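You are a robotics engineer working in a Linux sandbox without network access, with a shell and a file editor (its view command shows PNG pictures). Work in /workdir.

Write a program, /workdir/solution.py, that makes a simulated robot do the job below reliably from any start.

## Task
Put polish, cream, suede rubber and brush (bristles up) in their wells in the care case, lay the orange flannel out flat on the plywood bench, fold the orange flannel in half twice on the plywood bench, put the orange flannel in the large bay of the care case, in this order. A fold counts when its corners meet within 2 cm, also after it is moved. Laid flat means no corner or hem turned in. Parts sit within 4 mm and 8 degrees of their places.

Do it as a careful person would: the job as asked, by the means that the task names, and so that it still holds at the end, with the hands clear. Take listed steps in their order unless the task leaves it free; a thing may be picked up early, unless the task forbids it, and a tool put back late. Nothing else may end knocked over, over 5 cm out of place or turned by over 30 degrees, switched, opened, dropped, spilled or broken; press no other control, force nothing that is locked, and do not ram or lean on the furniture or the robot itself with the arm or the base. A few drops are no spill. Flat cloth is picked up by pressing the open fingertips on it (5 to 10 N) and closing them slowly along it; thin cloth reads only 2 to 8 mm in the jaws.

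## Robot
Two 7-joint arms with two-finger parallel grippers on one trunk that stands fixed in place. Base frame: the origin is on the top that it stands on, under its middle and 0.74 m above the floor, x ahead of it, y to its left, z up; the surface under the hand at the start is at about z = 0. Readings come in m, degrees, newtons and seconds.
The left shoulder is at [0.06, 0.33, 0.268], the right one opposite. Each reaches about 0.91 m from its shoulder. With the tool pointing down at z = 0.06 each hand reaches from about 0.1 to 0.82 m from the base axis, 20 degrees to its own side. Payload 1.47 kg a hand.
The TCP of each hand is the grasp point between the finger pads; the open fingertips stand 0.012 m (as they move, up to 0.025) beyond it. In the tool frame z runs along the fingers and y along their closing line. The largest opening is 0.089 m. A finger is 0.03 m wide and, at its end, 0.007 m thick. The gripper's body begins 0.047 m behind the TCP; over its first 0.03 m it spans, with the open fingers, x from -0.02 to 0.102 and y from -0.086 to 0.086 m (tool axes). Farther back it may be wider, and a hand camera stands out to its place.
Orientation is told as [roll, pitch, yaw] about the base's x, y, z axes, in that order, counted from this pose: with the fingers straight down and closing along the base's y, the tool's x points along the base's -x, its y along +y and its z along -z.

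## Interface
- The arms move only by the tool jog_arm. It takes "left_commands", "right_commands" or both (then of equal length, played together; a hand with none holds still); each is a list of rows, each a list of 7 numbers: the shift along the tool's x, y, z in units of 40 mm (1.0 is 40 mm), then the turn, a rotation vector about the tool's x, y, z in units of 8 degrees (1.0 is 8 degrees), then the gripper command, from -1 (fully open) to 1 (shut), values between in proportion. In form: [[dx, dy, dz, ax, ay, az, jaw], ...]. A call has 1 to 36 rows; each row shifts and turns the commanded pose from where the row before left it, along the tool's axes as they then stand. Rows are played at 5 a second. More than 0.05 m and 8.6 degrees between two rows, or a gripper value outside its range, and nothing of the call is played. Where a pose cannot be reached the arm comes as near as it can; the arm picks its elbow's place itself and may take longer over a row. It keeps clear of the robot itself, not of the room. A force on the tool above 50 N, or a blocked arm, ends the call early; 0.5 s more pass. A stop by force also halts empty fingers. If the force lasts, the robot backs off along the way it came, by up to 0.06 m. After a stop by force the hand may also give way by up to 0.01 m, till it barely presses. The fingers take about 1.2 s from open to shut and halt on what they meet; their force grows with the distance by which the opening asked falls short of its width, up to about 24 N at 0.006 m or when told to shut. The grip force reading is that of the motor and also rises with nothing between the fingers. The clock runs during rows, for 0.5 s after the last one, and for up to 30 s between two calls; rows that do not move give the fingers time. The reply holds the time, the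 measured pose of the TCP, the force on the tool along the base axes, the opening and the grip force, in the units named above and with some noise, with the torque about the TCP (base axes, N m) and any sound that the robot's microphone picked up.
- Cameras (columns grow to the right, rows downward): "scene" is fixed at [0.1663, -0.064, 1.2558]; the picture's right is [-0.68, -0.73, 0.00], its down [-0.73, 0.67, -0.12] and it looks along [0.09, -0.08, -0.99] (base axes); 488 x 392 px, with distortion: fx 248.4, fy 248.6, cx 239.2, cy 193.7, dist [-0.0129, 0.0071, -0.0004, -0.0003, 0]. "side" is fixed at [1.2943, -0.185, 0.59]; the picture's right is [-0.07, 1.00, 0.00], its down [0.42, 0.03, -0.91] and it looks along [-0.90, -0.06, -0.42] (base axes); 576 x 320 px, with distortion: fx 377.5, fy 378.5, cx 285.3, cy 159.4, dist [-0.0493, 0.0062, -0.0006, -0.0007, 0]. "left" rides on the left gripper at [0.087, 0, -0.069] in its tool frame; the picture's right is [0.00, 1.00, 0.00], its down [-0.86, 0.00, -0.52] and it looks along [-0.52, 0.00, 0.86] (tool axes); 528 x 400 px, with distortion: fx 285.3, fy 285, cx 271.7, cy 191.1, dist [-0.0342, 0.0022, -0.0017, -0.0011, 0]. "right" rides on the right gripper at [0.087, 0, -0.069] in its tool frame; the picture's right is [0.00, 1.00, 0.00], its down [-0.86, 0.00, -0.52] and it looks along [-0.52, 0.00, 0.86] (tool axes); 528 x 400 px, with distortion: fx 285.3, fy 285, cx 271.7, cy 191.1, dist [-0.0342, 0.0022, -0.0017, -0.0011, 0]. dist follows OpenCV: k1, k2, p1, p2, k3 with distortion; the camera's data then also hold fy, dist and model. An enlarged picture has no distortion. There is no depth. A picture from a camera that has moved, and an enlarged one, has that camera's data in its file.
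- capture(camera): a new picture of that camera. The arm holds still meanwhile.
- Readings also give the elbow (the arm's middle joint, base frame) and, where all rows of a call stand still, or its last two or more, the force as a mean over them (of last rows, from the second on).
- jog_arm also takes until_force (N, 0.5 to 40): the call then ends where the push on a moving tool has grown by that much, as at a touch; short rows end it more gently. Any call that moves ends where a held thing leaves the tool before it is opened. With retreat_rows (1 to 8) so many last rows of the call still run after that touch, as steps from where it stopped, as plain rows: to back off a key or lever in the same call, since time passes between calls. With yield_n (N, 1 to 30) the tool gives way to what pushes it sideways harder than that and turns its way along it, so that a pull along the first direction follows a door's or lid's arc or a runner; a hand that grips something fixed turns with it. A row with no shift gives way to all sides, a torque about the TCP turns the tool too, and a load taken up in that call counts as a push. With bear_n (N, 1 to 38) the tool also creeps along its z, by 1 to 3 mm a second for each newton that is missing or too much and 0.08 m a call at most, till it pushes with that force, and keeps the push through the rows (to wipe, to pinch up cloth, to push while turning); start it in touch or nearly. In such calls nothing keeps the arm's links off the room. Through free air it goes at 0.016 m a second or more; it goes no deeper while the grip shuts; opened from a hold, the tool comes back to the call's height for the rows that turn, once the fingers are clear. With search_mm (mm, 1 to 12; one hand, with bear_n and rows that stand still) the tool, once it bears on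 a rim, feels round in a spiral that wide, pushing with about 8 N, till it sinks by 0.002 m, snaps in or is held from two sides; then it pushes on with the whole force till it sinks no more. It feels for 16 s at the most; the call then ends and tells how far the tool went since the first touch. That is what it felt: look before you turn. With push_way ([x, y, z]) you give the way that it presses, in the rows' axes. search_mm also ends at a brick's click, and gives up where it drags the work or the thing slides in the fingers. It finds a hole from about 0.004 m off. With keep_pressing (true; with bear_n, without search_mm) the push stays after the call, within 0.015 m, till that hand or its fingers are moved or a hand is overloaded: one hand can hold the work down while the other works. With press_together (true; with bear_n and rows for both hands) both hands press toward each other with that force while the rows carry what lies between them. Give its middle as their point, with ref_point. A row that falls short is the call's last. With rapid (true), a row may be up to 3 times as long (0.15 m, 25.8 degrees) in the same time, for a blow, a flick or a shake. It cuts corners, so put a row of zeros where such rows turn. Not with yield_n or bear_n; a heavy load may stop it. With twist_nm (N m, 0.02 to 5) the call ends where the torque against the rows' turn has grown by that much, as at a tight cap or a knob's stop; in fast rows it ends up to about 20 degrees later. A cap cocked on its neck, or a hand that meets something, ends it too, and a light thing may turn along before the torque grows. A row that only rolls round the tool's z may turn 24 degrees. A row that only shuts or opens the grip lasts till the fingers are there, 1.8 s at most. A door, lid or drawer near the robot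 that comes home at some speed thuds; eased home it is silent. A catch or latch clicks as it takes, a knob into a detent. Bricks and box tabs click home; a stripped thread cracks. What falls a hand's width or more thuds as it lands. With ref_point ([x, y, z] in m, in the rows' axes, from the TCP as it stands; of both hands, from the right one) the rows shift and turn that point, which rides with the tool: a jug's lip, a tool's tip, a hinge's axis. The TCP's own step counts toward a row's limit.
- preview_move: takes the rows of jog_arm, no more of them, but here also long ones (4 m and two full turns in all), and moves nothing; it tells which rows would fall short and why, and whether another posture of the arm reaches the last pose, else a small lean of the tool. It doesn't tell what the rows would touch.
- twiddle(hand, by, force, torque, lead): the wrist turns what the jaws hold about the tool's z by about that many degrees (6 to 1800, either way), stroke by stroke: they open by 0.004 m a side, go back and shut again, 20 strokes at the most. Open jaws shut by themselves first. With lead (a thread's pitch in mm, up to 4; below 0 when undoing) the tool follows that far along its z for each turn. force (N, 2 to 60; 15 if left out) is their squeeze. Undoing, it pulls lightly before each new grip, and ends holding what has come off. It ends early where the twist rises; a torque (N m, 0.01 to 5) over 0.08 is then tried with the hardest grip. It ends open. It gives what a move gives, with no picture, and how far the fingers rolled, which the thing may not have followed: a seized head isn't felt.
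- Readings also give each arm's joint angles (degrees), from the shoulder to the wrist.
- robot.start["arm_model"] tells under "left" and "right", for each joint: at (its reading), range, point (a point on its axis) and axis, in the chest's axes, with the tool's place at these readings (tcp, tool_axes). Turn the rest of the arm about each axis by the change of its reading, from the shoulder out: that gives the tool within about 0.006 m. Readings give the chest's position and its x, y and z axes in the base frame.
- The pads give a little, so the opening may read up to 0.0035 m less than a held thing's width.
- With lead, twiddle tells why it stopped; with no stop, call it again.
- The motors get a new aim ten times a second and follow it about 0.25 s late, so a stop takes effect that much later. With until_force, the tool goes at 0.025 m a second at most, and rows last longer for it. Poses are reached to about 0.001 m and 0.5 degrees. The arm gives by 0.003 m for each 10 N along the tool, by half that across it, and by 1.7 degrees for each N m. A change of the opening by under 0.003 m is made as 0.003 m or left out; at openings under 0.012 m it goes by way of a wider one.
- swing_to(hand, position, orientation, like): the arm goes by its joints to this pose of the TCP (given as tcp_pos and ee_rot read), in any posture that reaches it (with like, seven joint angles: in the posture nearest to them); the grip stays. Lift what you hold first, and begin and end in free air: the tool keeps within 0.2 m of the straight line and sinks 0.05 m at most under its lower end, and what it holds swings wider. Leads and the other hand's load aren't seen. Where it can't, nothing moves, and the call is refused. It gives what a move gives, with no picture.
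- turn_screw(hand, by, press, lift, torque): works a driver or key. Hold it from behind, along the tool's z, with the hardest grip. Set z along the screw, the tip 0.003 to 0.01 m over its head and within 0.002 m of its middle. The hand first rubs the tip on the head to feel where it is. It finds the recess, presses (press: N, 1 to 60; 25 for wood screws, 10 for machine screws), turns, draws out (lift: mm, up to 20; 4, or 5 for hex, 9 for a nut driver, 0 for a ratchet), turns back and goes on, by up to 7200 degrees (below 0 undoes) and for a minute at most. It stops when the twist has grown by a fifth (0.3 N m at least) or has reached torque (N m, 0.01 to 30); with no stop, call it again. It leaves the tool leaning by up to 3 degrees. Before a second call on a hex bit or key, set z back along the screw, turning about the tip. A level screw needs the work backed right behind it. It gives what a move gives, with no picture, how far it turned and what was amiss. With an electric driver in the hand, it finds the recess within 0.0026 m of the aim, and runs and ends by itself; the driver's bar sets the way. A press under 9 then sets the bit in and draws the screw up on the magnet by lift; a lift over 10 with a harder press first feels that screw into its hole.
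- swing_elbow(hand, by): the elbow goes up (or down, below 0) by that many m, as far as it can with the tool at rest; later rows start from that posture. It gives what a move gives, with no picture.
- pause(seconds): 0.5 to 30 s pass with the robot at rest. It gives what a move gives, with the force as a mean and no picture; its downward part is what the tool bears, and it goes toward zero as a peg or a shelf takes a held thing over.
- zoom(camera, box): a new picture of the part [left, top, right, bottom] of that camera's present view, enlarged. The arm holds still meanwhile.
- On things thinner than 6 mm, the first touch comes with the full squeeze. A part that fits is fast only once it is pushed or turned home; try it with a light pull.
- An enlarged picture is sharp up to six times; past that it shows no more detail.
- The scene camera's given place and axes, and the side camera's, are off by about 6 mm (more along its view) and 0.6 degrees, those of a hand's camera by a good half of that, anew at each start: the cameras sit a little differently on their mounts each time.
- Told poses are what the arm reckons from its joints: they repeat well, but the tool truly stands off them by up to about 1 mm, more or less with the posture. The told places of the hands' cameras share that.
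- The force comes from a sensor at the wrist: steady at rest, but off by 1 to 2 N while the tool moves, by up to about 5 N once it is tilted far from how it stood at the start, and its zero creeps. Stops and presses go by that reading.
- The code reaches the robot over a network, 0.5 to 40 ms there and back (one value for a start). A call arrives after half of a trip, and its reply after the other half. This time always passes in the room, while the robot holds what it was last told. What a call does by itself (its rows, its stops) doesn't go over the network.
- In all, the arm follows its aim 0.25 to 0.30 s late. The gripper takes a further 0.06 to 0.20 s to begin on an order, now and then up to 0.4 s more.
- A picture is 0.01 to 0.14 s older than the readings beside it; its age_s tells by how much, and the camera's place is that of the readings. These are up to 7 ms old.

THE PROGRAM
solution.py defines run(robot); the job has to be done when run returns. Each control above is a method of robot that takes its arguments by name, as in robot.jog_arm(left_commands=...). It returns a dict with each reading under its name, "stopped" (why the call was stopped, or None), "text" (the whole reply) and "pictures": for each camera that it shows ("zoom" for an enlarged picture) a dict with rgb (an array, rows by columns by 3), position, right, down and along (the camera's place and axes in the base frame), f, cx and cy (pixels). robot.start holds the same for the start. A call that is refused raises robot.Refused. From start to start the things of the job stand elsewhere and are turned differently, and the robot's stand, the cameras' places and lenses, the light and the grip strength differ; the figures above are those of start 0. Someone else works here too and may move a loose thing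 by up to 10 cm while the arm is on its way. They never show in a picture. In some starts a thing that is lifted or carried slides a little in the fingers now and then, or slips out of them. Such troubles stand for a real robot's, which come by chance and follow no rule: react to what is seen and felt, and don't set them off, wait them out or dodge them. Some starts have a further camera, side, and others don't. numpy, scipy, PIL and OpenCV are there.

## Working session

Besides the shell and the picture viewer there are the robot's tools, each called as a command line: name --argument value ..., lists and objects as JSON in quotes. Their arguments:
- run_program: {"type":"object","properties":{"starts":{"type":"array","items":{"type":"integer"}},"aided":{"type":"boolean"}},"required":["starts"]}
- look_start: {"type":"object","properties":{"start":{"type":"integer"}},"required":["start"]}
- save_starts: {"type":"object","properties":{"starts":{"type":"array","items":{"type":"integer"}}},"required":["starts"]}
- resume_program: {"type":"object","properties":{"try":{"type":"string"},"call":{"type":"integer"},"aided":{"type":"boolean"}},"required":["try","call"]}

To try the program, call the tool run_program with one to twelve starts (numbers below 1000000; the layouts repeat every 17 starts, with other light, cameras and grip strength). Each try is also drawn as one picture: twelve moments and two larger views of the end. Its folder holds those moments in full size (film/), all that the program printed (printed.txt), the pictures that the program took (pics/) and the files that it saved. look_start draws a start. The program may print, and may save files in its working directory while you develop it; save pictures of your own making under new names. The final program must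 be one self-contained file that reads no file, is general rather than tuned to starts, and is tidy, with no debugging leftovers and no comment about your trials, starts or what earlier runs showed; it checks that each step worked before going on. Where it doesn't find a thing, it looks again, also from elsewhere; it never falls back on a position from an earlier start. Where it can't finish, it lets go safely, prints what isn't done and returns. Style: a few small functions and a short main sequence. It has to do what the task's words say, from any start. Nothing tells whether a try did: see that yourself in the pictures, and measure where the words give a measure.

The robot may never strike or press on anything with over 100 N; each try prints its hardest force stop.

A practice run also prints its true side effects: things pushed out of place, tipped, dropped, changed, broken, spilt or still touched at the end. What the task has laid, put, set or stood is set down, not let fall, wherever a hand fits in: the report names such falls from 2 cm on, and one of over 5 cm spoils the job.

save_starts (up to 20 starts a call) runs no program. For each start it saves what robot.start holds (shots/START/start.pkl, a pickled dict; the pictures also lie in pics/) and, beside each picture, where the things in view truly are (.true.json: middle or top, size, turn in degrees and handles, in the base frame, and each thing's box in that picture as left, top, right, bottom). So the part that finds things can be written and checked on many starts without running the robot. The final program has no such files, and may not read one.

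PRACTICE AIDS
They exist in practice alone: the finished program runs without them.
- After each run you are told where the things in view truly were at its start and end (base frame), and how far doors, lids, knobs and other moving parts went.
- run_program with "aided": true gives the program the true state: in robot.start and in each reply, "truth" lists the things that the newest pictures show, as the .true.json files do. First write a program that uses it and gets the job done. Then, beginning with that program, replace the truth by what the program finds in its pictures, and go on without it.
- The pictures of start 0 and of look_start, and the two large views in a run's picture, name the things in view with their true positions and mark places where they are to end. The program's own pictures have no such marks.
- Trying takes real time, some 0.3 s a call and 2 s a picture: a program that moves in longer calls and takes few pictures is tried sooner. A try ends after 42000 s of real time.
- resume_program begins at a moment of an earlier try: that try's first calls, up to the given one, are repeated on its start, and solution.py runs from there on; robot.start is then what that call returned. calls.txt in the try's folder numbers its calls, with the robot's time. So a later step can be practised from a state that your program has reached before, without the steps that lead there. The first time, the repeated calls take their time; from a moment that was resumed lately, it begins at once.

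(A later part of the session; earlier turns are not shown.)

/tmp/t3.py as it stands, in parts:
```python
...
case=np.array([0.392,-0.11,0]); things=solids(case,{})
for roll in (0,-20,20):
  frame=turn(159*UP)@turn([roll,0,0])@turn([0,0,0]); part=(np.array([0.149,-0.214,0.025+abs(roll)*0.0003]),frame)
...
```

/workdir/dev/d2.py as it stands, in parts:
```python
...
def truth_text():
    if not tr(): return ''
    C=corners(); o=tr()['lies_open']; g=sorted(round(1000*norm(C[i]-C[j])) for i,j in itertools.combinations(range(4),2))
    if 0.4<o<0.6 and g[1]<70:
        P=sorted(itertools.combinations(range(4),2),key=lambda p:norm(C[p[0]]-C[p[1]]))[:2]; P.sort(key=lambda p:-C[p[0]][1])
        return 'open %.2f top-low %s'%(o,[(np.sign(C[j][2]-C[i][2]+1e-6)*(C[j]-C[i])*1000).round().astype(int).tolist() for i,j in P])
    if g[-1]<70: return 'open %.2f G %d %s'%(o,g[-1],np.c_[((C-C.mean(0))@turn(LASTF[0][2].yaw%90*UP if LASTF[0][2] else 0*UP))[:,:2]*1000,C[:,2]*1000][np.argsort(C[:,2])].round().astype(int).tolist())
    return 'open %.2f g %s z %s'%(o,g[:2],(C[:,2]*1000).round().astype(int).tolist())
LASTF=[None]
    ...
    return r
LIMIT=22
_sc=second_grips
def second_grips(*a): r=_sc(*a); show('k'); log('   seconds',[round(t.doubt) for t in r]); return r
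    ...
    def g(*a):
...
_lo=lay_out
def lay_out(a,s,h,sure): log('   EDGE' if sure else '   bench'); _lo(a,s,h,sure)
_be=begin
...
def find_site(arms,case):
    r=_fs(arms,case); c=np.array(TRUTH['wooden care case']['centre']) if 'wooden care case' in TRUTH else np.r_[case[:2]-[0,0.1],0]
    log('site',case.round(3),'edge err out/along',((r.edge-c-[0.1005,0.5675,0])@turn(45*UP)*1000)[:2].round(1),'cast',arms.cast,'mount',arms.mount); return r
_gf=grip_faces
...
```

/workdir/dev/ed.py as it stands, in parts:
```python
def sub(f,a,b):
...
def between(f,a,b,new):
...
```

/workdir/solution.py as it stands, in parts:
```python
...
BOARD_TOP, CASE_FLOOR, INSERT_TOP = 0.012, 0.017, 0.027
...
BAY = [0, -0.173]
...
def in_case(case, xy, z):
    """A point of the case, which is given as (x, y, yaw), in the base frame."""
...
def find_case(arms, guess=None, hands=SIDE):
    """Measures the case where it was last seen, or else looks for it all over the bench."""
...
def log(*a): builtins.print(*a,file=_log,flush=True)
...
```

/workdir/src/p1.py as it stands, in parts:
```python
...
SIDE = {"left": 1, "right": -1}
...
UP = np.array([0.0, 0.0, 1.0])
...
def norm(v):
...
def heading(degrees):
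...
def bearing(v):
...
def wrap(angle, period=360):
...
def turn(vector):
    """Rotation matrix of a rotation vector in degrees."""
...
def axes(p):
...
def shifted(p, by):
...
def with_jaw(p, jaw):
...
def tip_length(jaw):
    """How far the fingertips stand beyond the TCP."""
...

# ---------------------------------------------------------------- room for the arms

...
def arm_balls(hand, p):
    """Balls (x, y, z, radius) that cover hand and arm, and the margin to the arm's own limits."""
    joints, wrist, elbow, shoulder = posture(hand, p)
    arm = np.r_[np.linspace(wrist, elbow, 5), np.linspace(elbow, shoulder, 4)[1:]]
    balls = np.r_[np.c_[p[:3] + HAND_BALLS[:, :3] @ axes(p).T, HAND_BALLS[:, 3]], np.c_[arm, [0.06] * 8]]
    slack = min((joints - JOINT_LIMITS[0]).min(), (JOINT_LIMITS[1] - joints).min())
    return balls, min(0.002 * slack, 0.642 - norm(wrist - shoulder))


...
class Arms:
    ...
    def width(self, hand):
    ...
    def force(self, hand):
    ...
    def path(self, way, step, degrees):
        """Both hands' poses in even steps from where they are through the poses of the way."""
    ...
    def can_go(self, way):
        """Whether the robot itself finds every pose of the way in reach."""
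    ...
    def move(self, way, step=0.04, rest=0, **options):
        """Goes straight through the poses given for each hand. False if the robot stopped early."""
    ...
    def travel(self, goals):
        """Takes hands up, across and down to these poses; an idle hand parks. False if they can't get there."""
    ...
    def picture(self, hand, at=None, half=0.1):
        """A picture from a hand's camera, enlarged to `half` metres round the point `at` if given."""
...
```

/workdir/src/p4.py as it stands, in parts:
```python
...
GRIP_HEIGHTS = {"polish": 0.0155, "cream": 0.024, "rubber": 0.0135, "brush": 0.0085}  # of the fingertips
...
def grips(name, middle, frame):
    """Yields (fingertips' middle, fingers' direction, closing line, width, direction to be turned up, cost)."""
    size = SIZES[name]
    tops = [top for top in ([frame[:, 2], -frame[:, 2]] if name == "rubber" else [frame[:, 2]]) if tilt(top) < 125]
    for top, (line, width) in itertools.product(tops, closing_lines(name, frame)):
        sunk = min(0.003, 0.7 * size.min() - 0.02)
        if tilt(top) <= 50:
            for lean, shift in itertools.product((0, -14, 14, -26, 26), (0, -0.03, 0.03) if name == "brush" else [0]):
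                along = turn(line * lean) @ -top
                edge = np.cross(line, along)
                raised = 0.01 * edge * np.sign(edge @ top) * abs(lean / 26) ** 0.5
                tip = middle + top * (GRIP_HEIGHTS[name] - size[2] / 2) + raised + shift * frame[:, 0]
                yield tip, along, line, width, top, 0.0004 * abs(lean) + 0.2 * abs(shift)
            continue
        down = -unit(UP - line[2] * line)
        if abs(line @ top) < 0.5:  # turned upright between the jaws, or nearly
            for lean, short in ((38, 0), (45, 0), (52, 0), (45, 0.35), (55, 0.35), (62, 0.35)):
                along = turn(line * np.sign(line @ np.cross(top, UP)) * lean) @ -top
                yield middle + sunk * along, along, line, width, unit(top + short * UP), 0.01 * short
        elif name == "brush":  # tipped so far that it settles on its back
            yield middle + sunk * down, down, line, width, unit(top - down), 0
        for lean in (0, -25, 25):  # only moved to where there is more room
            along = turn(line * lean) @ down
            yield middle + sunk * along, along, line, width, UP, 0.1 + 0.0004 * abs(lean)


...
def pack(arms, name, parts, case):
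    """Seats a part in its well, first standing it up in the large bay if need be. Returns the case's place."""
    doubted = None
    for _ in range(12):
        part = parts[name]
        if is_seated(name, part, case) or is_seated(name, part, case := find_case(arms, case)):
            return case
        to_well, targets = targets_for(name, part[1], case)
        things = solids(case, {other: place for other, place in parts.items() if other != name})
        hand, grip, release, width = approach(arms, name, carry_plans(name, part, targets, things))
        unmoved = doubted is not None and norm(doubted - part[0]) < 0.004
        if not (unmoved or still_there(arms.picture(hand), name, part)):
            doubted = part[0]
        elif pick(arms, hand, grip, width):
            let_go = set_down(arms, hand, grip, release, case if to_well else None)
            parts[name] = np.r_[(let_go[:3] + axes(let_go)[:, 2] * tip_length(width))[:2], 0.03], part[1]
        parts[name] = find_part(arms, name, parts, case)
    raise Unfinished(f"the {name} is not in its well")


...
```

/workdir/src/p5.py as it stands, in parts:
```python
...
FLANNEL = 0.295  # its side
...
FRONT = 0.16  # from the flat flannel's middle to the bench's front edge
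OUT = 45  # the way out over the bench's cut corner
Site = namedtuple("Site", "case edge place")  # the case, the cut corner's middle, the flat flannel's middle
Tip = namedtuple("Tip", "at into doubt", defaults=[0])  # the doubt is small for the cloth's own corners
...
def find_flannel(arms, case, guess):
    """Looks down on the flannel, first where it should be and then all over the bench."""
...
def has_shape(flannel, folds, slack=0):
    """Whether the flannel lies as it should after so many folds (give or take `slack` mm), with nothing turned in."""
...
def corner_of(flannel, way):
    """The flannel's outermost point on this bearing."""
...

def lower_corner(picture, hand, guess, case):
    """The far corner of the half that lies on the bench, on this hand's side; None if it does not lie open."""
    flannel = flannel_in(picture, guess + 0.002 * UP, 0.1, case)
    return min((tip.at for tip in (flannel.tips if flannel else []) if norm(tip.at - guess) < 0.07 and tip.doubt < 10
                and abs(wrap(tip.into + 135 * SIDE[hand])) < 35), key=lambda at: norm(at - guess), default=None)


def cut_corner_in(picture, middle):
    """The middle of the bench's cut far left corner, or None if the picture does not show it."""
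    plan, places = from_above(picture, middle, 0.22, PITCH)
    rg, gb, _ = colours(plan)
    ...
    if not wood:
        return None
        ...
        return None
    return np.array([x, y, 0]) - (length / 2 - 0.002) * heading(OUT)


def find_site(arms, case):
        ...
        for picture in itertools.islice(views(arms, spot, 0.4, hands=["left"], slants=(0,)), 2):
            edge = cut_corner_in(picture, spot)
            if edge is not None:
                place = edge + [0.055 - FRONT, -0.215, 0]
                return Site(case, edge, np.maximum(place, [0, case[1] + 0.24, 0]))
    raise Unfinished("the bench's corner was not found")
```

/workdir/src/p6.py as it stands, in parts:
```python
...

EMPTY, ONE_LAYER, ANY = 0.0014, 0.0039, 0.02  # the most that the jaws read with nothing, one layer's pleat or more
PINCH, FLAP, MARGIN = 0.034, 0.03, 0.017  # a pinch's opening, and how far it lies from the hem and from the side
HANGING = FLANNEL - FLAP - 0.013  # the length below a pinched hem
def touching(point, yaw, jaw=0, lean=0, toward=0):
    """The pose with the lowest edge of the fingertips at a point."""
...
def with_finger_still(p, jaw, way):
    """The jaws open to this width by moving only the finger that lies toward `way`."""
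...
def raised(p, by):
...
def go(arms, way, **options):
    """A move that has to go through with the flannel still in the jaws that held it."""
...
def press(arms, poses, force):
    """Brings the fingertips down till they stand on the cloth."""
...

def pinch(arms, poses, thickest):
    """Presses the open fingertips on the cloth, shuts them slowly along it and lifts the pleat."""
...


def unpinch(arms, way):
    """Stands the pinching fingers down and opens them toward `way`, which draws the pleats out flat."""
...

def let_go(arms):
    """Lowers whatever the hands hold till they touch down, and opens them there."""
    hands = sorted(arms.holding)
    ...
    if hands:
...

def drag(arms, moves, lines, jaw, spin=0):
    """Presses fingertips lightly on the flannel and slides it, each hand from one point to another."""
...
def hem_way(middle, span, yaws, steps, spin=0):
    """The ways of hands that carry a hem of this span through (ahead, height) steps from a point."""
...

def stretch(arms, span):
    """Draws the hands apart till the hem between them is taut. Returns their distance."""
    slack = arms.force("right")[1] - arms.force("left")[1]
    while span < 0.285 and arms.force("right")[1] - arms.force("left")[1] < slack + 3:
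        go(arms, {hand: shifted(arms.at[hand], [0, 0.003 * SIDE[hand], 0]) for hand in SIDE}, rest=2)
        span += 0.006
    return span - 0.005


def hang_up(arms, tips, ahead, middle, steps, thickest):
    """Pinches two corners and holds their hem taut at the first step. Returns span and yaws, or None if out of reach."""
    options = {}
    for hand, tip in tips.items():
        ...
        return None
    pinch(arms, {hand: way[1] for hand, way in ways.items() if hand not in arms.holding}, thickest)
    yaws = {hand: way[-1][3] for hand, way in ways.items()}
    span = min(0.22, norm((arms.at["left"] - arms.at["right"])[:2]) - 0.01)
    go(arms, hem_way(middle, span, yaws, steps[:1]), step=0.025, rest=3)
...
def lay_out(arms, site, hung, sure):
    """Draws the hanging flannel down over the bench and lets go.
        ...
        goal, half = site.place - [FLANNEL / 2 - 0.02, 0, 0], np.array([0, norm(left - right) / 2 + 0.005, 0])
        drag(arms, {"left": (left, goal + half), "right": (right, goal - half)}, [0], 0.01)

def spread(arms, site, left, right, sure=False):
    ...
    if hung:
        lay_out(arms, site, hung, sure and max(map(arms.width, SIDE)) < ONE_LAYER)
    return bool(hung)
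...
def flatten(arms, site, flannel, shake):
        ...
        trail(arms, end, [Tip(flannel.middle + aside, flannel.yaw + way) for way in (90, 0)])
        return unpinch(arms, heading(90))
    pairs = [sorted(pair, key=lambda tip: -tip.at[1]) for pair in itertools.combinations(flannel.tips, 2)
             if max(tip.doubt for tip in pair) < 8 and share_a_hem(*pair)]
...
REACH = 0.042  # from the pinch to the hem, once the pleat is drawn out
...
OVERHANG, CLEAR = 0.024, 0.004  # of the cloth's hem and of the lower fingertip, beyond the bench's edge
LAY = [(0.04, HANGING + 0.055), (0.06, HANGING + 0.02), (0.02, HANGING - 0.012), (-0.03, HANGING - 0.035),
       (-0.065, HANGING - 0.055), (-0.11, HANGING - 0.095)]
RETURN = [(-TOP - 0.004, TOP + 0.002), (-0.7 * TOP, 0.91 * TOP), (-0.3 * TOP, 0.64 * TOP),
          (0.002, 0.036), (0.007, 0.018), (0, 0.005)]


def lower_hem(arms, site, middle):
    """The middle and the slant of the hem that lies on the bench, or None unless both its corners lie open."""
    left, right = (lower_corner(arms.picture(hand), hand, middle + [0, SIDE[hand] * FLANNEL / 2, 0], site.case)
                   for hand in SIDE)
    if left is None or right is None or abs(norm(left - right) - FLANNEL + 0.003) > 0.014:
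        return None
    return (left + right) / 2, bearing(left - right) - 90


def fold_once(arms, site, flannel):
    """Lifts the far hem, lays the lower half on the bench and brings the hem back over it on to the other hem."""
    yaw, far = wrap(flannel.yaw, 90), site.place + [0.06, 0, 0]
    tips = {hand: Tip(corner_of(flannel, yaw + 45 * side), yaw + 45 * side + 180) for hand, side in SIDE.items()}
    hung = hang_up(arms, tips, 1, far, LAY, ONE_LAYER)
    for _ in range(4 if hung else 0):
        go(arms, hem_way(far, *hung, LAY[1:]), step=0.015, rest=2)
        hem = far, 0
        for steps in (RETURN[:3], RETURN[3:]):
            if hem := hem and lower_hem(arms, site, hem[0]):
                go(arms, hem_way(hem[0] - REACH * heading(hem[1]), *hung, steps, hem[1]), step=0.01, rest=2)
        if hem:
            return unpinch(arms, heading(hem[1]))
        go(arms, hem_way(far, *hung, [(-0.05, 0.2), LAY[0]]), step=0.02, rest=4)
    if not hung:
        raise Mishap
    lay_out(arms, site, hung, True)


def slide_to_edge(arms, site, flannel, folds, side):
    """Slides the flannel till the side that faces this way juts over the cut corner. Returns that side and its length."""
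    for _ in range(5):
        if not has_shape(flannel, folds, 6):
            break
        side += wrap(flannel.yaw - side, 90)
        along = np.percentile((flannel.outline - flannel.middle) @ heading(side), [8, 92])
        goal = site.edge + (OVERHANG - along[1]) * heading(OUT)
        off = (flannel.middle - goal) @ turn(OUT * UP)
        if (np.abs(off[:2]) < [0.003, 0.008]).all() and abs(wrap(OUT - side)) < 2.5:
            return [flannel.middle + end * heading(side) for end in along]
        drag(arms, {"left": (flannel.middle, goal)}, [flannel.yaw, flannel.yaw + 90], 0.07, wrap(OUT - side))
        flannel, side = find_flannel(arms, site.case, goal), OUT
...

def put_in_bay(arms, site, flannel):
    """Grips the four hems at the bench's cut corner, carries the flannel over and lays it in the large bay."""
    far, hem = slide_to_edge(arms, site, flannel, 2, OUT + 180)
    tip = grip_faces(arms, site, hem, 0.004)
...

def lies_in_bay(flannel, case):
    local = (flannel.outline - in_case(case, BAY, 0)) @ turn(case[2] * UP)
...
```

```bash
cd /workdir; python - <<'E'
import sys; sys.path.insert(0,'dev')
from ed import *
sub('src/p1.py','np.c_[arm, [0.06] * 8]]','np.c_[arm, [0.06] * 7 + [0.125]]]')
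sub('src/p1.py','''# ---------------------------------------------------------------- room for''','''def fingertips(p):
    return p[:3] + axes(p)[:, 2] * tip_length(p[6])


# ---------------------------------------------------------------- room for''')
between('src/p4.py','''            for lean, shift in itertools.product((0, -14''','''            continue
''','''            shifts, rolls = ((0, -0.03, 0.03), (0, -18, 18)) if name == "brush" else ([0], [0])
            for lean, shift, roll in itertools.product((0, -14, 14, -26, 26), shifts, rolls):
                along, rolled = turn(line * lean) @ -top, turn(frame[:, 0] * roll)  # the jaws roll it as they shut
                edge = np.cross(line, along)
                higher = 0.01 * edge * np.sign(edge @ top) * abs(lean / 26) ** 0.5 + 0.0002 * abs(roll) * top
                tip = middle + rolled @ (top * (GRIP_HEIGHTS[name] - size[2] / 2) + higher + shift * frame[:, 0])
                cost = 0.0004 * abs(lean) + 0.2 * abs(shift) + 0.001 * abs(roll)
                yield tip, rolled @ along, rolled @ line, width, rolled @ top, cost
''')
sub('src/p4.py','''np.r_[(let_go[:3] + axes(let_go)[:, 2] * tip_length(width))[:2], 0.03]''','''np.r_[fingertips(let_go)[:2], 0.03]''')
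# the bench's front edge is kept as measured
sub('src/p5.py','''    """The middle of the bench's cut far left corner, or None if the picture does not show it."""''','''    """The middle of the bench's cut far left corner and the x of its front edge; None if they are not in view."""''')
sub('src/p5.py','''    return np.array([x, y, 0]) - (length / 2 - 0.002) * heading(OUT)
''','''    return np.array([x, y, 0]) - (length / 2 - 0.002) * heading(OUT), x
''')
sub('src/p5.py','''            edge = cut_corner_in(picture, spot)
            if edge is not None:
                place = edge + [0.055 - FRONT, -0.215, 0]
                return Site(case, edge, np.maximum(place, [0, case[1] + 0.24, 0]))
''','''            if found := cut_corner_in(picture, spot):
                edge, front = found
                return Site(case, edge, np.array([front - FRONT, max(edge[1] - 0.212, case[1] + 0.24), 0]))
''')
sub('src/p5.py','''def lower_corner(''','''def end_of(flannel, way):
    """The middle of the flannel's side that faces about this way, and the way that it does face."""
    left, right = corner_of(flannel, way + 45), corner_of(flannel, way - 45)
    return Tip((left + right) / 2, way + wrap(bearing(left - right) - 90 - way))


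def lower_corner(''')
sub('src/p6.py','''EMPTY, ONE_LAYER, ANY = 0.0014, 0.0039, 0.02  # the most that the jaws read with nothing, one layer's pleat or more
''','''EMPTY = 0.0007  # the most that the jaws read with nothing in them
PLEAT, ANY = (0.0017, 0.0039), (0.001, 0.02)  # what they read with a pleat of one layer, or with any cloth
''')
between('src/p6.py','def pinch(arms','def let_go','''def gripping(arms, hand, widths):
    return widths[0] < arms.width(hand) < widths[1]


def pinch(arms, poses, widths):
    """Presses the open fingertips on the cloth, shuts them slowly along it and lifts the pleat."""
    arms.holding |= set(poses)
    again = dict(poses)
    for along in (0.005, -0.006, None):
        press(arms, again, 6)
        jaws = [PINCH, *np.linspace(PINCH, 0.009, 5), 0, 0, 0]
        arms.move({hand: [with_jaw(arms.at[hand], jaw) for jaw in jaws] for hand in again}, bear_n=7)
        again = {hand: p for hand, p in poses.items() if not gripping(arms, hand, PLEAT)}
        if not (again and along) or widths == ANY and all(gripping(arms, hand, (0.0014, 0.0055)) for hand in poses):
            break
        arms.move({hand: [with_jaw(arms.at[hand], jaw) for jaw in jaws[::-1]] for hand in again}, bear_n=5)
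        again = {hand: shifted(p, along * axes(p)[:, 1]) for hand, p in again.items()}
        arms.move({hand: [raised(arms.at[hand], 0.02), raised(p, 0.02)] for hand, p in again.items()}, step=0.01)
    if not all(gripping(arms, hand, widths) for hand in poses):
        raise Mishap
    go(arms, {hand: raised(arms.at[hand], 0.035) for hand in poses}, step=0.01, rest=2)


def pin(arms, way):
    """Stands the shut fingers on the cloth, leaning toward this bearing so that only the rear one presses."""
    arms.move({hand: touching(fingertips(arms.at[hand]), arms.at[hand][3], 0, 12, way) for hand in arms.holding})
    arms.move({hand: arms.at[hand] for hand in arms.holding}, rest=3, bear_n=4)


def unpin(arms, way, back=0):
    """Opens the front fingers, which lets the cloth spring out, slides it back with the rear ones and lifts off."""
    hands = sorted(arms.holding)
    arms.holding.clear()
    jaws = [0, 0.01, 0.02, 0.03, 0.04]
    arms.move({hand: [with_finger_still(arms.at[hand], jaw, heading(way)) for jaw in jaws] for hand in hands},
              rest=5, bear_n=4)
    if back:
        arms.move({hand: shifted(arms.at[hand], -back * heading(way)) for hand in hands}, step=0.006, rest=2, bear_n=4)
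    arms.move({hand: raised(arms.at[hand], 0.05) for hand in hands}, step=0.015)


''')
between('src/p6.py','def stretch','def hang_up','''def stretch(arms, span):
    """Draws the hands apart till the hem between them is taut. Returns their distance."""
    slack = arms.force("right")[1] - arms.force("left")[1]
    while span < FLANNEL - 2 * MARGIN - 0.005:
        go(arms, {hand: shifted(arms.at[hand], [0, 0.003 * SIDE[hand], 0]) for hand in SIDE}, rest=2)
        if arms.force("right")[1] - arms.force("left")[1] > slack + 2.5:
            break
        span += 0.006
    return span


''')
sub('src/p6.py','middle, steps, thickest):','middle, steps, widths):')
sub('src/p6.py','not in arms.holding}, thickest)','not in arms.holding}, widths)')
sub('src/p6.py','''span = min(0.22, norm((arms.at["left"] - arms.at["right"])[:2]) - 0.01)''','''span = min(0.266, norm(fingertips(arms.at["left"]) - fingertips(arms.at["right"])) - 0.001)''')
sub('src/p6.py','''sure and max(map(arms.width, SIDE)) < ONE_LAYER)''','''sure and max(map(arms.width, SIDE)) < PLEAT[1])''')
sub('src/p6.py','''(right, goal - half)}, [0], 0.01)''','''(right, goal - half)}, [0, 90], 0.01)''')
sub('src/p6.py','''        return unpinch(arms, heading(90))
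''','''        return let_go(arms)
''')
sub('src/p6.py','''            unpinch(arms, heading(90))
''','''            let_go(arms)
''')
sub('src/p6.py','''          (0.002, 0.036), (0.007, 0.018), (0, 0.005)]''','''          (-0.006, 0.034), (0, 0.016), (0, 0.007)]''')
between('src/p6.py','def lower_hem','def put_in_bay','''def lower_hem(arms, site, middle):
    """The middle and the slant of the hem that lies on the bench; None unless it lies open and square."""
    left, right = (lower_corner(arms.picture(hand), hand, middle + [0, SIDE[hand] * FLANNEL / 2, 0], site.case)
                   for hand in SIDE)
    if left is None or right is None or abs(norm(left - right) - FLANNEL + 0.003) > 0.014:
        return None
    middle, slant = (left + right) / 2, bearing(left - right) - 90
    return (middle, slant) if abs(middle[1] - site.place[1]) < 0.018 and abs(slant) < 5 else None


def fold_once(arms, site, flannel):
    """Lifts the far hem, lays the lower half on the bench and brings the hem back over it on to the other hem.

    The hem is let go at the bench's edge, where the pleats drop out of it.
    """
    yaw, far = wrap(flannel.yaw, 90), site.place + [0.06, 0, 0]
    tips = {hand: Tip(corner_of(flannel, yaw + 45 * side), yaw + 45 * side + 180) for hand, side in SIDE.items()}
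    hung = hang_up(arms, tips, 1, far, LAY, PLEAT)
    if not hung:
        raise Mishap
    for _ in range(3):
        go(arms, hem_way(far, *hung, LAY[1:]), step=0.015, rest=2)
        hem = far, 0
        for steps in (RETURN[:3], RETURN[3:]):
            if hem := hem and lower_hem(arms, site, hem[0]):
                go(arms, hem_way(hem[0] - REACH * heading(hem[1]), *hung, steps, hem[1]), step=0.01, rest=2)
        if hem:
            pin(arms, 0)
            edge = site.place[0] + FRONT - 0.004
            arms.move({hand: shifted(p, [edge - fingertips(p)[0], site.place[1] - hem[0][1], 0])
                       for hand, p in arms.at.items()}, step=0.006, rest=2, bear_n=4)
            return unpin(arms, 0, 0.06)
        go(arms, hem_way(far, *hung, [(-0.05, 0.2), LAY[0]]), step=0.02, rest=4)
    lay_out(arms, site, hung, True)


def slide_to_edge(arms, site, flannel, folds, way):
    """Slides the flannel till the side that faces this way juts over the cut corner. Returns it and the far side."""
    for _ in range(5):
        if not has_shape(flannel, folds, 6):
            break
        way += wrap(flannel.yaw - way, 90)
        hem, aim = end_of(flannel, way), site.edge + OVERHANG * heading(OUT)
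        off, spin = (hem.at - aim) @ turn(OUT * UP), wrap(OUT - hem.into)
        if (np.abs(off[:2]) < [0.003, 0.008]).all() and abs(spin) < 3:
            return hem, end_of(flannel, way + 180)
        goal = aim - turn(spin * UP) @ (hem.at - flannel.middle)
        drag(arms, {"left": (flannel.middle, goal)}, [flannel.yaw, flannel.yaw + 90], 0.07, spin)
        flannel, way = find_flannel(arms, site.case, goal), OUT
    raise Mishap


def grip_faces(arms, site, hem, least):
    """Brings one finger up from below the jutting hem and shuts the other on it. Returns how deep it holds it."""
    out, depth = heading(hem.into), (hem.at - site.edge) @ heading(OUT) - CLEAR
    way = [with_finger_still(touching(hem.at + (beyond - depth) * out + z * UP, hem.into + 90, 0, 50, hem.into + 180), jaw, UP)
           for beyond, z, jaw in ((0.035, 0.1, 0.06), (0.035, -0.032, 0.06), (0, -0.032, 0.06), (0, -0.012, 0.045),
                                  (0, 0.002, 0.03), (0, 0.005, 0.009), (0, 0.005, 0))]
    if not (arms.travel({"left": way[0]}) and arms.can_go({"left": way[1:]})):
        raise Mishap
    go(arms, {"left": way[1]}, step=0.02)
    go(arms, {"left": way[2]}, step=0.012, rest=2)
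    go(arms, {"left": way[3:]}, step=0.006, rest=5)
    if arms.width("left") < least:
        arms.move({"left": way[-2::-1]}, step=0.012)
        raise Mishap
    arms.holding.add("left")
    return depth


def fold_again(arms, site, flannel):
    """Grips one end of the strip at the bench's cut corner and turns it over on to the other end."""
    hem, far = slide_to_edge(arms, site, flannel, 1, OUT + wrap(flannel.yaw - OUT, 180))
    depth = grip_faces(arms, site, hem, 0.0019)
    start, end = (side.at - depth * heading(side.into) for side in (hem, far))
    facing = [hem.into + part * wrap(far.into + 180 - hem.into) for part in FLIP[:, 0]]
    go(arms, {"left": [touching(start + part * (end - start) + z * UP, way + 90, 0, lean, way + 180)
                       for (part, z, lean), way in zip(FLIP, facing)]}, step=0.012, rest=2)
    pin(arms, far.into)
    unpin(arms, far.into)


''')
sub('src/p6.py','''def lower_hem''','''FLIP = np.array([(0.03, 0.025, 45), (0.2, 0.075, 25), (0.5, 0.115, 0), (0.75, 0.08, -20), (0.94, 0.032, -15),
                 (1, 0.011, 0)])  # part of the way, height, lean


def lower_hem''')
sub('src/p6.py','''(0, 0.007)]


FLIP''','''(0, 0.007)]
FLIP''')
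between('src/p6.py','''    far, hem = slide_to_edge(arms, site, flannel, 2''','def lies_in_bay','''    hem, far = slide_to_edge(arms, site, flannel, 2, OUT + 180)
    depth = grip_faces(arms, site, hem, 0.004)
    case = find_case(arms, site.case, ["right"])
    arms.travel({})
    body, yaw = norm(hem.at - far.at) - depth, case[2]
    end = in_case(case, np.add(BAY, [0, (body - depth) / 2]), CASE_FLOOR)
    way = [touching(hem.at - (depth + back) * heading(OUT) + z * UP, OUT + 90, 0, lean, OUT + 180)
           for back, z, lean in ((0.005, 0.03, 45), (0.04, 0.1, 25), (0.08, 0.19, 10))]
    way += [touching(end + y * heading(yaw + 90) + z * UP, yaw + 180, 0, lean, yaw - 90) for y, z, lean in (
        (0.05, body + 0.07, 25), (0.01 - body, body + 0.05, 35), (-0.005 - body, body + 0.015, 35),
        (0.025 - body, body - 0.015, 35), (-0.03, 0.04, 25), (0, 0.012, 20))]
    go(arms, {"left": way[:3]}, step=0.012)
    go(arms, {"left": way[3:6]}, step=0.015, rest=4)
    go(arms, {"left": way[6:]}, step=0.01, rest=2, until_force=10)
    arms.holding.clear()
    arms.move({"left": [with_finger_still(way[-1], jaw, UP) for jaw in (0.01, 0.02, 0.03)]}, rest=2)
    arms.move({"left": [shifted(arms.at["left"], y * heading(yaw + 90) + z * UP) for y, z in ((0.02, 0.004), (0.026, 0.055))]},
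              step=0.008)


''')
sub('dev/d2.py',"'cast',arms.cast","'front err %.1f'%(1000*(r.place[0]+FRONT-c[0]-0.155)),'cast',arms.cast")
sub('dev/d2.py',"def lay_out(a,s,h,sure)","_up=unpin\ndef unpin(a,w,b=0):\n    _up(a,w,b)\n_pn=pin\ndef pin(a,w):\n    _pn(a,w); log('   pin z',[round(1000*fingertips(a.at[h])[2],1) for h in a.holding],[a.width(h) for h in a.holding])\ndef lay_out(a,s,h,sure)")
sub('dev/d2.py',"""    if g[-1]<70: return 'open %.2f G %d %s'%(o,g[-1],np.c_[((C-C.mean(0))@turn(LASTF[0][2].yaw%90*UP if LASTF[0][2] else 0*UP))[:,:2]*1000,C[:,2]*1000][np.argsort(C[:,2])].round().astype(int).tolist())""","""    if g[-1]<70: return 'open %.2f G %d %s'%(o,g[-1],np.c_[((C-C.mean(0))@turn(45*UP))[:,:2]*1000,C[:,2]*1000].round().astype(int).tolist())""")
sub('dev/d2.py',"LIMIT=22\n","LIMIT=20\n")
E
sed -i 's/for roll in (0,-20,20)/for roll in (0,)/; /^for x in/,$d' /tmp/t3.py; time python /tmp/t3.py; dev/mk.sh dev/d2.py; python -m pyflakes solution.py 2>&1 | head
```

```text
0 [('l', [155, -6, 31], 44), ('l', [155, -6, 31], 34), ('l', [157, -11, 20], 27), ('l', [-23, -11, 20], 20), ('l', [159, -17, 6], 19), ('r', [-205, -6, 31], 16), ('r', [-25, -6, 31], 16), ('l', [157, -11, 20], 40), ('l', [-21, -17, 6], 19)]
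python3.13: No module named pyflakes
real	0m1.068s
user	0m1.187s
sys	0m0.044s
```

run_program --starts '[0,1,4,8,10,5]' --aided true

```text
start 0: the program ran to its end; ended at 629 s after 412 calls; force stops 0; side effects: none; picture: runs/047_start0/film.png
truly, at the start (base frame, m): red polish tin middle [0.272, -0.315, 0.025], turned 90.0 degrees; blue cream jar middle [0.285, 0.074, 0.02], turned -176.0 degrees; shoe brush middle [0.247, -0.17, 0.028], turned 169.0 degrees; grey suede rubber middle [0.292, -0.058, 0.024], turned -130.0 degrees; orange flannel middle [0.347, 0.228, 0.019], its own corners [[0.432, 0.246, 0.001], [0.34, 0.307, 0.001], [0.243, 0.209, 0.011], [0.421, 0.149, 0.005]], 28% lying open; plywood bench top [0.202, -0.21, 0.0], turned 90.0 degrees; large bay of the care case top [0.442, -0.233, 0.017], turned 90.0 degrees; wooden care case middle [0.442, -0.16, 0.027], turned 90.0 degrees; care kit board middle [0.387, -0.16, 0.006], turned 90.0 degrees
truly, at the end (base frame, m): red polish tin middle [0.502, -0.091, 0.03], turned 103.0 degrees; blue cream jar middle [0.501, -0.025, 0.038], turned 158.0 degrees; shoe brush middle [0.433, -0.06, 0.033], turned 90.0 degrees; grey suede rubber middle [0.372, -0.061, 0.029], turned -90.0 degrees; orange flannel middle [0.441, -0.229, 0.022], its own corners [[0.374, -0.154, 0.03], [0.373, -0.163, 0.02], [0.37, -0.164, 0.018], [0.419, -0.207, 0.05]], 25% lying open; plywood bench top [0.202, -0.21, 0.0], turned 90.0 degrees; large bay of the care case top [0.442, -0.233, 0.017], turned 90.0 degrees; near waist margin middle [0.22, 0.726, 0.186], turned to 75.9 degrees (shut 0.0, open 80.0); far heel margin middle [0.158, 0.673, 0.186], turned to 74.5 degrees (shut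 0.0, open 80.0); near ball margin middle [0.226, 0.779, 0.187], turned to 77.9 degrees (shut 0.0, open 80.0); far ball margin middle [0.15, 0.779, 0.186], turned to 76.6 degrees (shut 0.0, open 80.0)
truly, parts that move: near waist margin turns from 0 (shut) to 80 (open) degrees: 75.9 at the start, 75.9 to 75.9 on the way, 75.9 at the end; far heel margin turns from 0 (shut) to 80 (open) degrees: 74.5 at the start, 74.5 to 74.5 on the way, 74.5 at the end; near ball margin turns from 0 (shut) to 80 (open) degrees: 77.9 at the start, 77.9 to 77.9 on the way, 77.9 at the end; far waist margin turns from 0 (shut) to 80 (open) degrees: 74.1 at the start, 74.1 to 74.1 on the way, 74.1 at the end; far ball margin turns from 0 (shut) to 80 (open) degrees: 76.6 at the start, 76.6 to 76.6 on the way, 76.6 at the end

start 1: the program ran to its end; ended at 1112 s after 674 calls; force stops 0; side effects: none; picture: runs/047_start1/film.png
truly, at the start (base frame, m): red polish tin middle [0.222, -0.365, 0.025], turned 90.0 degrees; blue cream jar middle [0.134, -0.107, 0.021], turned 119.0 degrees; shoe brush middle [0.153, -0.213, 0.026], turned 161.0 degrees; grey suede rubber middle [0.153, 0.005, 0.012], turned 36.0 degrees; orange flannel middle [0.257, 0.154, 0.018], its own corners [[0.348, 0.184, 0.013], [0.241, 0.222, 0.001], [0.165, 0.089, 0.001], [0.339, 0.09, 0.002]], 26% lying open; plywood bench top [0.152, -0.26, 0.0], turned 90.0 degrees; large bay of the care case top [0.392, -0.282, 0.017], turned 90.0 degrees; wooden care case middle [0.392, -0.21, 0.027], turned 90.0 degrees; care kit board middle [0.337, -0.21, 0.006], turned 90.0 degrees
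truly, at the end (base frame, m): red polish tin middle [0.451, -0.142, 0.03], turned 121.0 degrees; blue cream jar middle [0.451, -0.077, 0.038], turned 106.0 degrees; shoe brush middle [0.384, -0.11, 0.033], turned -90.0 degrees; grey suede rubber middle [0.321, -0.111, 0.029], turned 91.0 degrees; orange flannel middle [0.395, -0.276, 0.023], its own corners [[0.321, -0.206, 0.023], [0.338, -0.208, 0.028], [0.33, -0.206, 0.018], [0.337, -0.22, 0.024]], 25% lying open; plywood bench top [0.152, -0.26, 0.0], turned 90.0 degrees; large bay of the care case top [0.392, -0.282, 0.017], turned 90.0 degrees; near heel margin middle [0.166, 0.623, 0.186], turned to 77.1 degrees (shut 0.0, open 80.0); near waist margin middle [0.17, 0.676, 0.186], turned to 75.9 degrees (shut 0.0, open 80.0); far heel margin middle [0.108, 0.623, 0.186], turned to 74.5 degrees (shut 0.0, open 80.0); near ball margin middle [0.176, 0.729, 0.187], turned to 77.9 degrees (shut 0.0, open 80.0); far waist margin middle [0.104, 0.676, 0.186], turned to 74.1 degrees (shut 0.0, open 80.0); far ball margin middle [0.1, 0.729, 0.186], turned to 76.6 degrees (shut 0.0, open 80.0)
truly, parts that move: near heel margin turns from 0 (shut) to 80 (open) degrees: 77.1 at the start, 77.1 to 77.1 on the way, 77.1 at the end; near waist margin turns from 0 (shut) to 80 (open) degrees: 75.9 at the start, 75.9 to 75.9 on the way, 75.9 at the end; far heel margin turns from 0 (shut) to 80 (open) degrees: 74.5 at the start, 74.5 to 74.5 on the way, 74.5 at the end; near ball margin turns from 0 (shut) to 80 (open) degrees: 77.9 at the start, 77.9 to 77.9 on the way, 77.9 at the end; far waist margin turns from 0 (shut) to 80 (open) degrees: 74.1 at the start, 74.1 to 74.1 on the way, 74.1 at the end; far ball margin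 turns from 0 (shut) to 80 (open) degrees: 76.6 at the start, 76.6 to 76.6 on the way, 76.6 at the end

start 4: the program ran to its end; ended at 782 s after 514 calls; force stops 0; side effects: care flannel on the floor; picture: runs/047_start4/film.png
truly, at the start (base frame, m): red polish tin middle [0.222, -0.315, 0.025], turned 90.0 degrees; blue cream jar middle [0.148, 0.053, 0.021], turned -117.0 degrees; shoe brush middle [0.222, -0.195, 0.028], turned 90.0 degrees; grey suede rubber middle [0.155, -0.044, 0.021], turned 163.0 degrees; orange flannel middle [0.32, 0.152, 0.016], its own corners [[0.392, 0.196, 0.001], [0.285, 0.228, 0.002], [0.223, 0.127, 0.023], [0.443, 0.113, 0.003]], 33% lying open; plywood bench top [0.152, -0.21, 0.0], turned 90.0 degrees; large bay of the care case top [0.392, -0.232, 0.017], turned 90.0 degrees; wooden care case middle [0.392, -0.16, 0.027], turned 90.0 degrees; care kit board middle [0.337, -0.16, 0.006], turned 90.0 degrees
truly, at the end (base frame, m): red polish tin middle [0.452, -0.094, 0.03], turned 137.0 degrees; blue cream jar middle [0.452, -0.027, 0.038], turned -115.0 degrees; shoe brush middle [0.385, -0.06, 0.033], turned 90.0 degrees; grey suede rubber middle [0.323, -0.061, 0.029], turned -90.0 degrees; orange flannel middle [0.525, 0.21, -0.724], its own corners [[0.547, 0.131, -0.729], [0.463, 0.172, -0.739], [0.586, 0.28, -0.739], [0.614, 0.122, -0.739]], 24% lying open; plywood bench top [0.152, -0.21, 0.0], turned 90.0 degrees; large bay of the care case top [0.392, -0.233, 0.017], turned 90.0 degrees; near heel margin middle [0.166, 0.673, 0.186], turned to 77.1 degrees (shut 0.0, open 80.0); near waist margin middle [0.17, 0.726, 0.186], turned to 75.9 degrees (shut 0.0, open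 80.0); far heel margin middle [0.108, 0.673, 0.186], turned to 74.5 degrees (shut 0.0, open 80.0); near ball margin middle [0.176, 0.779, 0.187], turned to 77.9 degrees (shut 0.0, open 80.0); far waist margin middle [0.104, 0.726, 0.186], turned to 74.1 degrees (shut 0.0, open 80.0); far ball margin middle [0.1, 0.779, 0.186], turned to 76.6 degrees (shut 0.0, open 80.0)
truly, parts that move: near heel margin turns from 0 (shut) to 80 (open) degrees: 77.1 at the start, 77.1 to 77.1 on the way, 77.1 at the end; near waist margin turns from 0 (shut) to 80 (open) degrees: 75.9 at the start, 75.9 to 75.9 on the way, 75.9 at the end; far heel margin turns from 0 (shut) to 80 (open) degrees: 74.5 at the start, 74.5 to 74.5 on the way, 74.5 at the end; near ball margin turns from 0 (shut) to 80 (open) degrees: 77.9 at the start, 77.9 to 77.9 on the way, 77.9 at the end; far waist margin turns from 0 (shut) to 80 (open) degrees: 74.1 at the start, 74.1 to 74.1 on the way, 74.1 at the end; far ball margin turns from 0 (shut) to 80 (open) degrees: 76.6 at the start, 76.6 to 76.6 on the way, 76.6 at the end
Not finished: the flannel was not found

start 8: the program ran to its end; ended at 1204 s after 712 calls; force stops 0; side effects: care flannel on the floor; picture: runs/047_start8/film.png
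truly, at the start (base frame, m): red polish tin middle [0.222, -0.315, 0.025], turned 90.0 degrees; blue cream jar middle [0.194, -0.041, 0.033], turned 144.0 degrees; shoe brush middle [0.222, -0.195, 0.028], turned 90.0 degrees; grey suede rubber middle [0.158, -0.124, 0.021], turned -170.0 degrees; orange flannel middle [0.305, 0.166, 0.017], its own corners [[0.391, 0.169, 0.007], [0.304, 0.236, 0.002], [0.202, 0.164, 0.006], [0.347, 0.075, 0.005]], 29% lying open; plywood bench top [0.152, -0.21, 0.0], turned 90.0 degrees; large bay of the care case top [0.392, -0.232, 0.017], turned 90.0 degrees; wooden care case middle [0.392, -0.16, 0.027], turned 90.0 degrees; care kit board middle [0.337, -0.16, 0.006], turned 90.0 degrees
truly, at the end (base frame, m): red polish tin middle [0.453, -0.093, 0.03], turned 103.0 degrees; blue cream jar middle [0.454, -0.027, 0.038], turned 150.0 degrees; shoe brush middle [0.385, -0.06, 0.033], turned 91.0 degrees; grey suede rubber middle [0.322, -0.06, 0.029], turned -90.0 degrees; orange flannel middle [0.551, 0.192, -0.725], its own corners [[0.586, 0.225, -0.733], [0.576, 0.3, -0.725], [0.436, 0.201, -0.731], [0.575, 0.043, -0.72]], 35% lying open; plywood bench top [0.152, -0.21, 0.0], turned 90.0 degrees; large bay of the care case top [0.392, -0.233, 0.017], turned 90.0 degrees; near heel margin middle [0.166, 0.673, 0.186], turned to 77.1 degrees (shut 0.0, open 80.0); near waist margin middle [0.17, 0.726, 0.186], turned to 75.9 degrees (shut 0.0, open 80.0); far heel margin middle [0.108, 0.673, 0.186], turned to 74.5 degrees (shut 0.0, open 80.0)
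truly, parts that move: near heel margin turns from 0 (shut) to 80 (open) degrees: 77.1 at the start, 77.1 to 77.1 on the way, 77.1 at the end; near waist margin turns from 0 (shut) to 80 (open) degrees: 75.9 at the start, 75.9 to 75.9 on the way, 75.9 at the end; far heel margin turns from 0 (shut) to 80 (open) degrees: 74.5 at the start, 74.5 to 74.5 on the way, 74.5 at the end
Not finished: the flannel was not found

start 10: the program ran to its end; ended at 1388 s after 788 calls; force stops 0; side effects: none; picture: runs/047_start10/film.png
truly, at the start (base frame, m): red polish tin middle [0.222, -0.315, 0.025], turned 90.0 degrees; blue cream jar middle [0.209, 0.079, 0.02], turned -178.0 degrees; shoe brush middle [0.222, -0.195, 0.028], turned 90.0 degrees; grey suede rubber middle [0.153, -0.123, 0.02], turned -165.0 degrees; orange flannel middle [0.304, 0.206, 0.018], its own corners [[0.373, 0.253, 0.001], [0.268, 0.269, 0.002], [0.21, 0.138, 0.001], [0.411, 0.174, 0.004]], 32% lying open; large bay of the care case top [0.392, -0.233, 0.017], turned 90.0 degrees; wooden care case middle [0.392, -0.16, 0.027], turned 90.0 degrees; care kit board middle [0.337, -0.16, 0.006], turned 90.0 degrees
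truly, at the end (base frame, m): red polish tin middle [0.454, -0.094, 0.03], turned 105.0 degrees; blue cream jar middle [0.457, -0.028, 0.038], turned -157.0 degrees; shoe brush middle [0.387, -0.059, 0.033], turned 88.0 degrees; grey suede rubber middle [0.324, -0.056, 0.029], turned -92.0 degrees; orange flannel middle [0.368, 0.17, 0.012], its own corners [[0.307, 0.33, 0.001], [0.301, 0.118, 0.016], [0.335, 0.072, 0.012], [0.297, 0.146, 0.001]], 32% lying open; plywood bench top [0.152, -0.21, 0.0], turned 90.0 degrees; large bay of the care case top [0.389, -0.231, 0.017], turned 88.0 degrees; near waist margin middle [0.17, 0.726, 0.186], turned to 75.9 degrees (shut 0.0, open 80.0)
truly, parts that move: near waist margin turns from 0 (shut) to 80 (open) degrees: 75.9 at the start, 75.9 to 75.9 on the way, 75.9 at the end
Not finished: practice limit

start 5: the program ran to its end; ended at 1290 s after 723 calls; force stops 0; side effects: none; picture: runs/047_start5/film.png
truly, at the start (base frame, m): red polish tin middle [0.222, -0.315, 0.025], turned 90.0 degrees; blue cream jar middle [0.188, -0.003, 0.033], turned -89.0 degrees; shoe brush middle [0.222, -0.195, 0.028], turned 90.0 degrees; grey suede rubber middle [0.152, -0.08, 0.02], turned -146.0 degrees; orange flannel middle [0.249, 0.14, 0.021], its own corners [[0.339, 0.163, 0.001], [0.253, 0.209, 0.002], [0.144, 0.153, 0.001], [0.285, 0.056, 0.004]], 27% lying open; plywood bench top [0.152, -0.21, 0.0], turned 90.0 degrees; large bay of the care case top [0.392, -0.232, 0.017], turned 90.0 degrees; wooden care case middle [0.392, -0.16, 0.027], turned 90.0 degrees; care kit board middle [0.337, -0.16, 0.006], turned 90.0 degrees
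truly, at the end (base frame, m): red polish tin middle [0.453, -0.092, 0.03], turned 102.0 degrees; blue cream jar middle [0.452, -0.026, 0.038], turned -96.0 degrees; shoe brush middle [0.384, -0.06, 0.033], turned 90.0 degrees; grey suede rubber middle [0.322, -0.061, 0.029], turned -90.0 degrees; orange flannel middle [0.481, 0.199, 0.009], its own corners [[0.358, 0.187, 0.012], [0.474, 0.318, 0.001], [0.589, 0.222, -0.043], [0.456, 0.053, 0.007]], 50% lying open; plywood bench top [0.152, -0.21, 0.0], turned 90.0 degrees; large bay of the care case top [0.392, -0.233, 0.017], turned 90.0 degrees; near heel margin middle [0.166, 0.673, 0.186], turned to 77.1 degrees (shut 0.0, open 80.0); near waist margin middle [0.17, 0.726, 0.186], turned to 75.9 degrees (shut 0.0, open 80.0); far heel margin middle [0.108, 0.673, 0.186], turned to 74.5 degrees (shut 0.0, open 80.0); near ball margin middle [0.176, 0.779, 0.187], turned to 77.9 degrees (shut 0.0, open 80.0); far waist margin middle [0.104, 0.726, 0.186], turned to 74.1 degrees (shut 0.0, open 80.0); far ball margin middle [0.1, 0.779, 0.186], turned to 76.6 degrees (shut 0.0, open 80.0)
truly, parts that move: near heel margin turns from 0 (shut) to 80 (open) degrees: 77.1 at the start, 77.1 to 77.1 on the way, 77.1 at the end; near waist margin turns from 0 (shut) to 80 (open) degrees: 75.9 at the start, 75.9 to 75.9 on the way, 75.9 at the end; far heel margin turns from 0 (shut) to 80 (open) degrees: 74.5 at the start, 74.5 to 74.5 on the way, 74.5 at the end; near ball margin turns from 0 (shut) to 80 (open) degrees: 77.9 at the start, 77.9 to 77.9 on the way, 77.9 at the end; far waist margin turns from 0 (shut) to 80 (open) degrees: 74.1 at the start, 74.1 to 74.1 on the way, 74.1 at the end; far ball margin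 turns from 0 (shut) to 80 (open) degrees: 76.6 at the start, 76.6 to 76.6 on the way, 76.6 at the end
Not finished: practice limit
```

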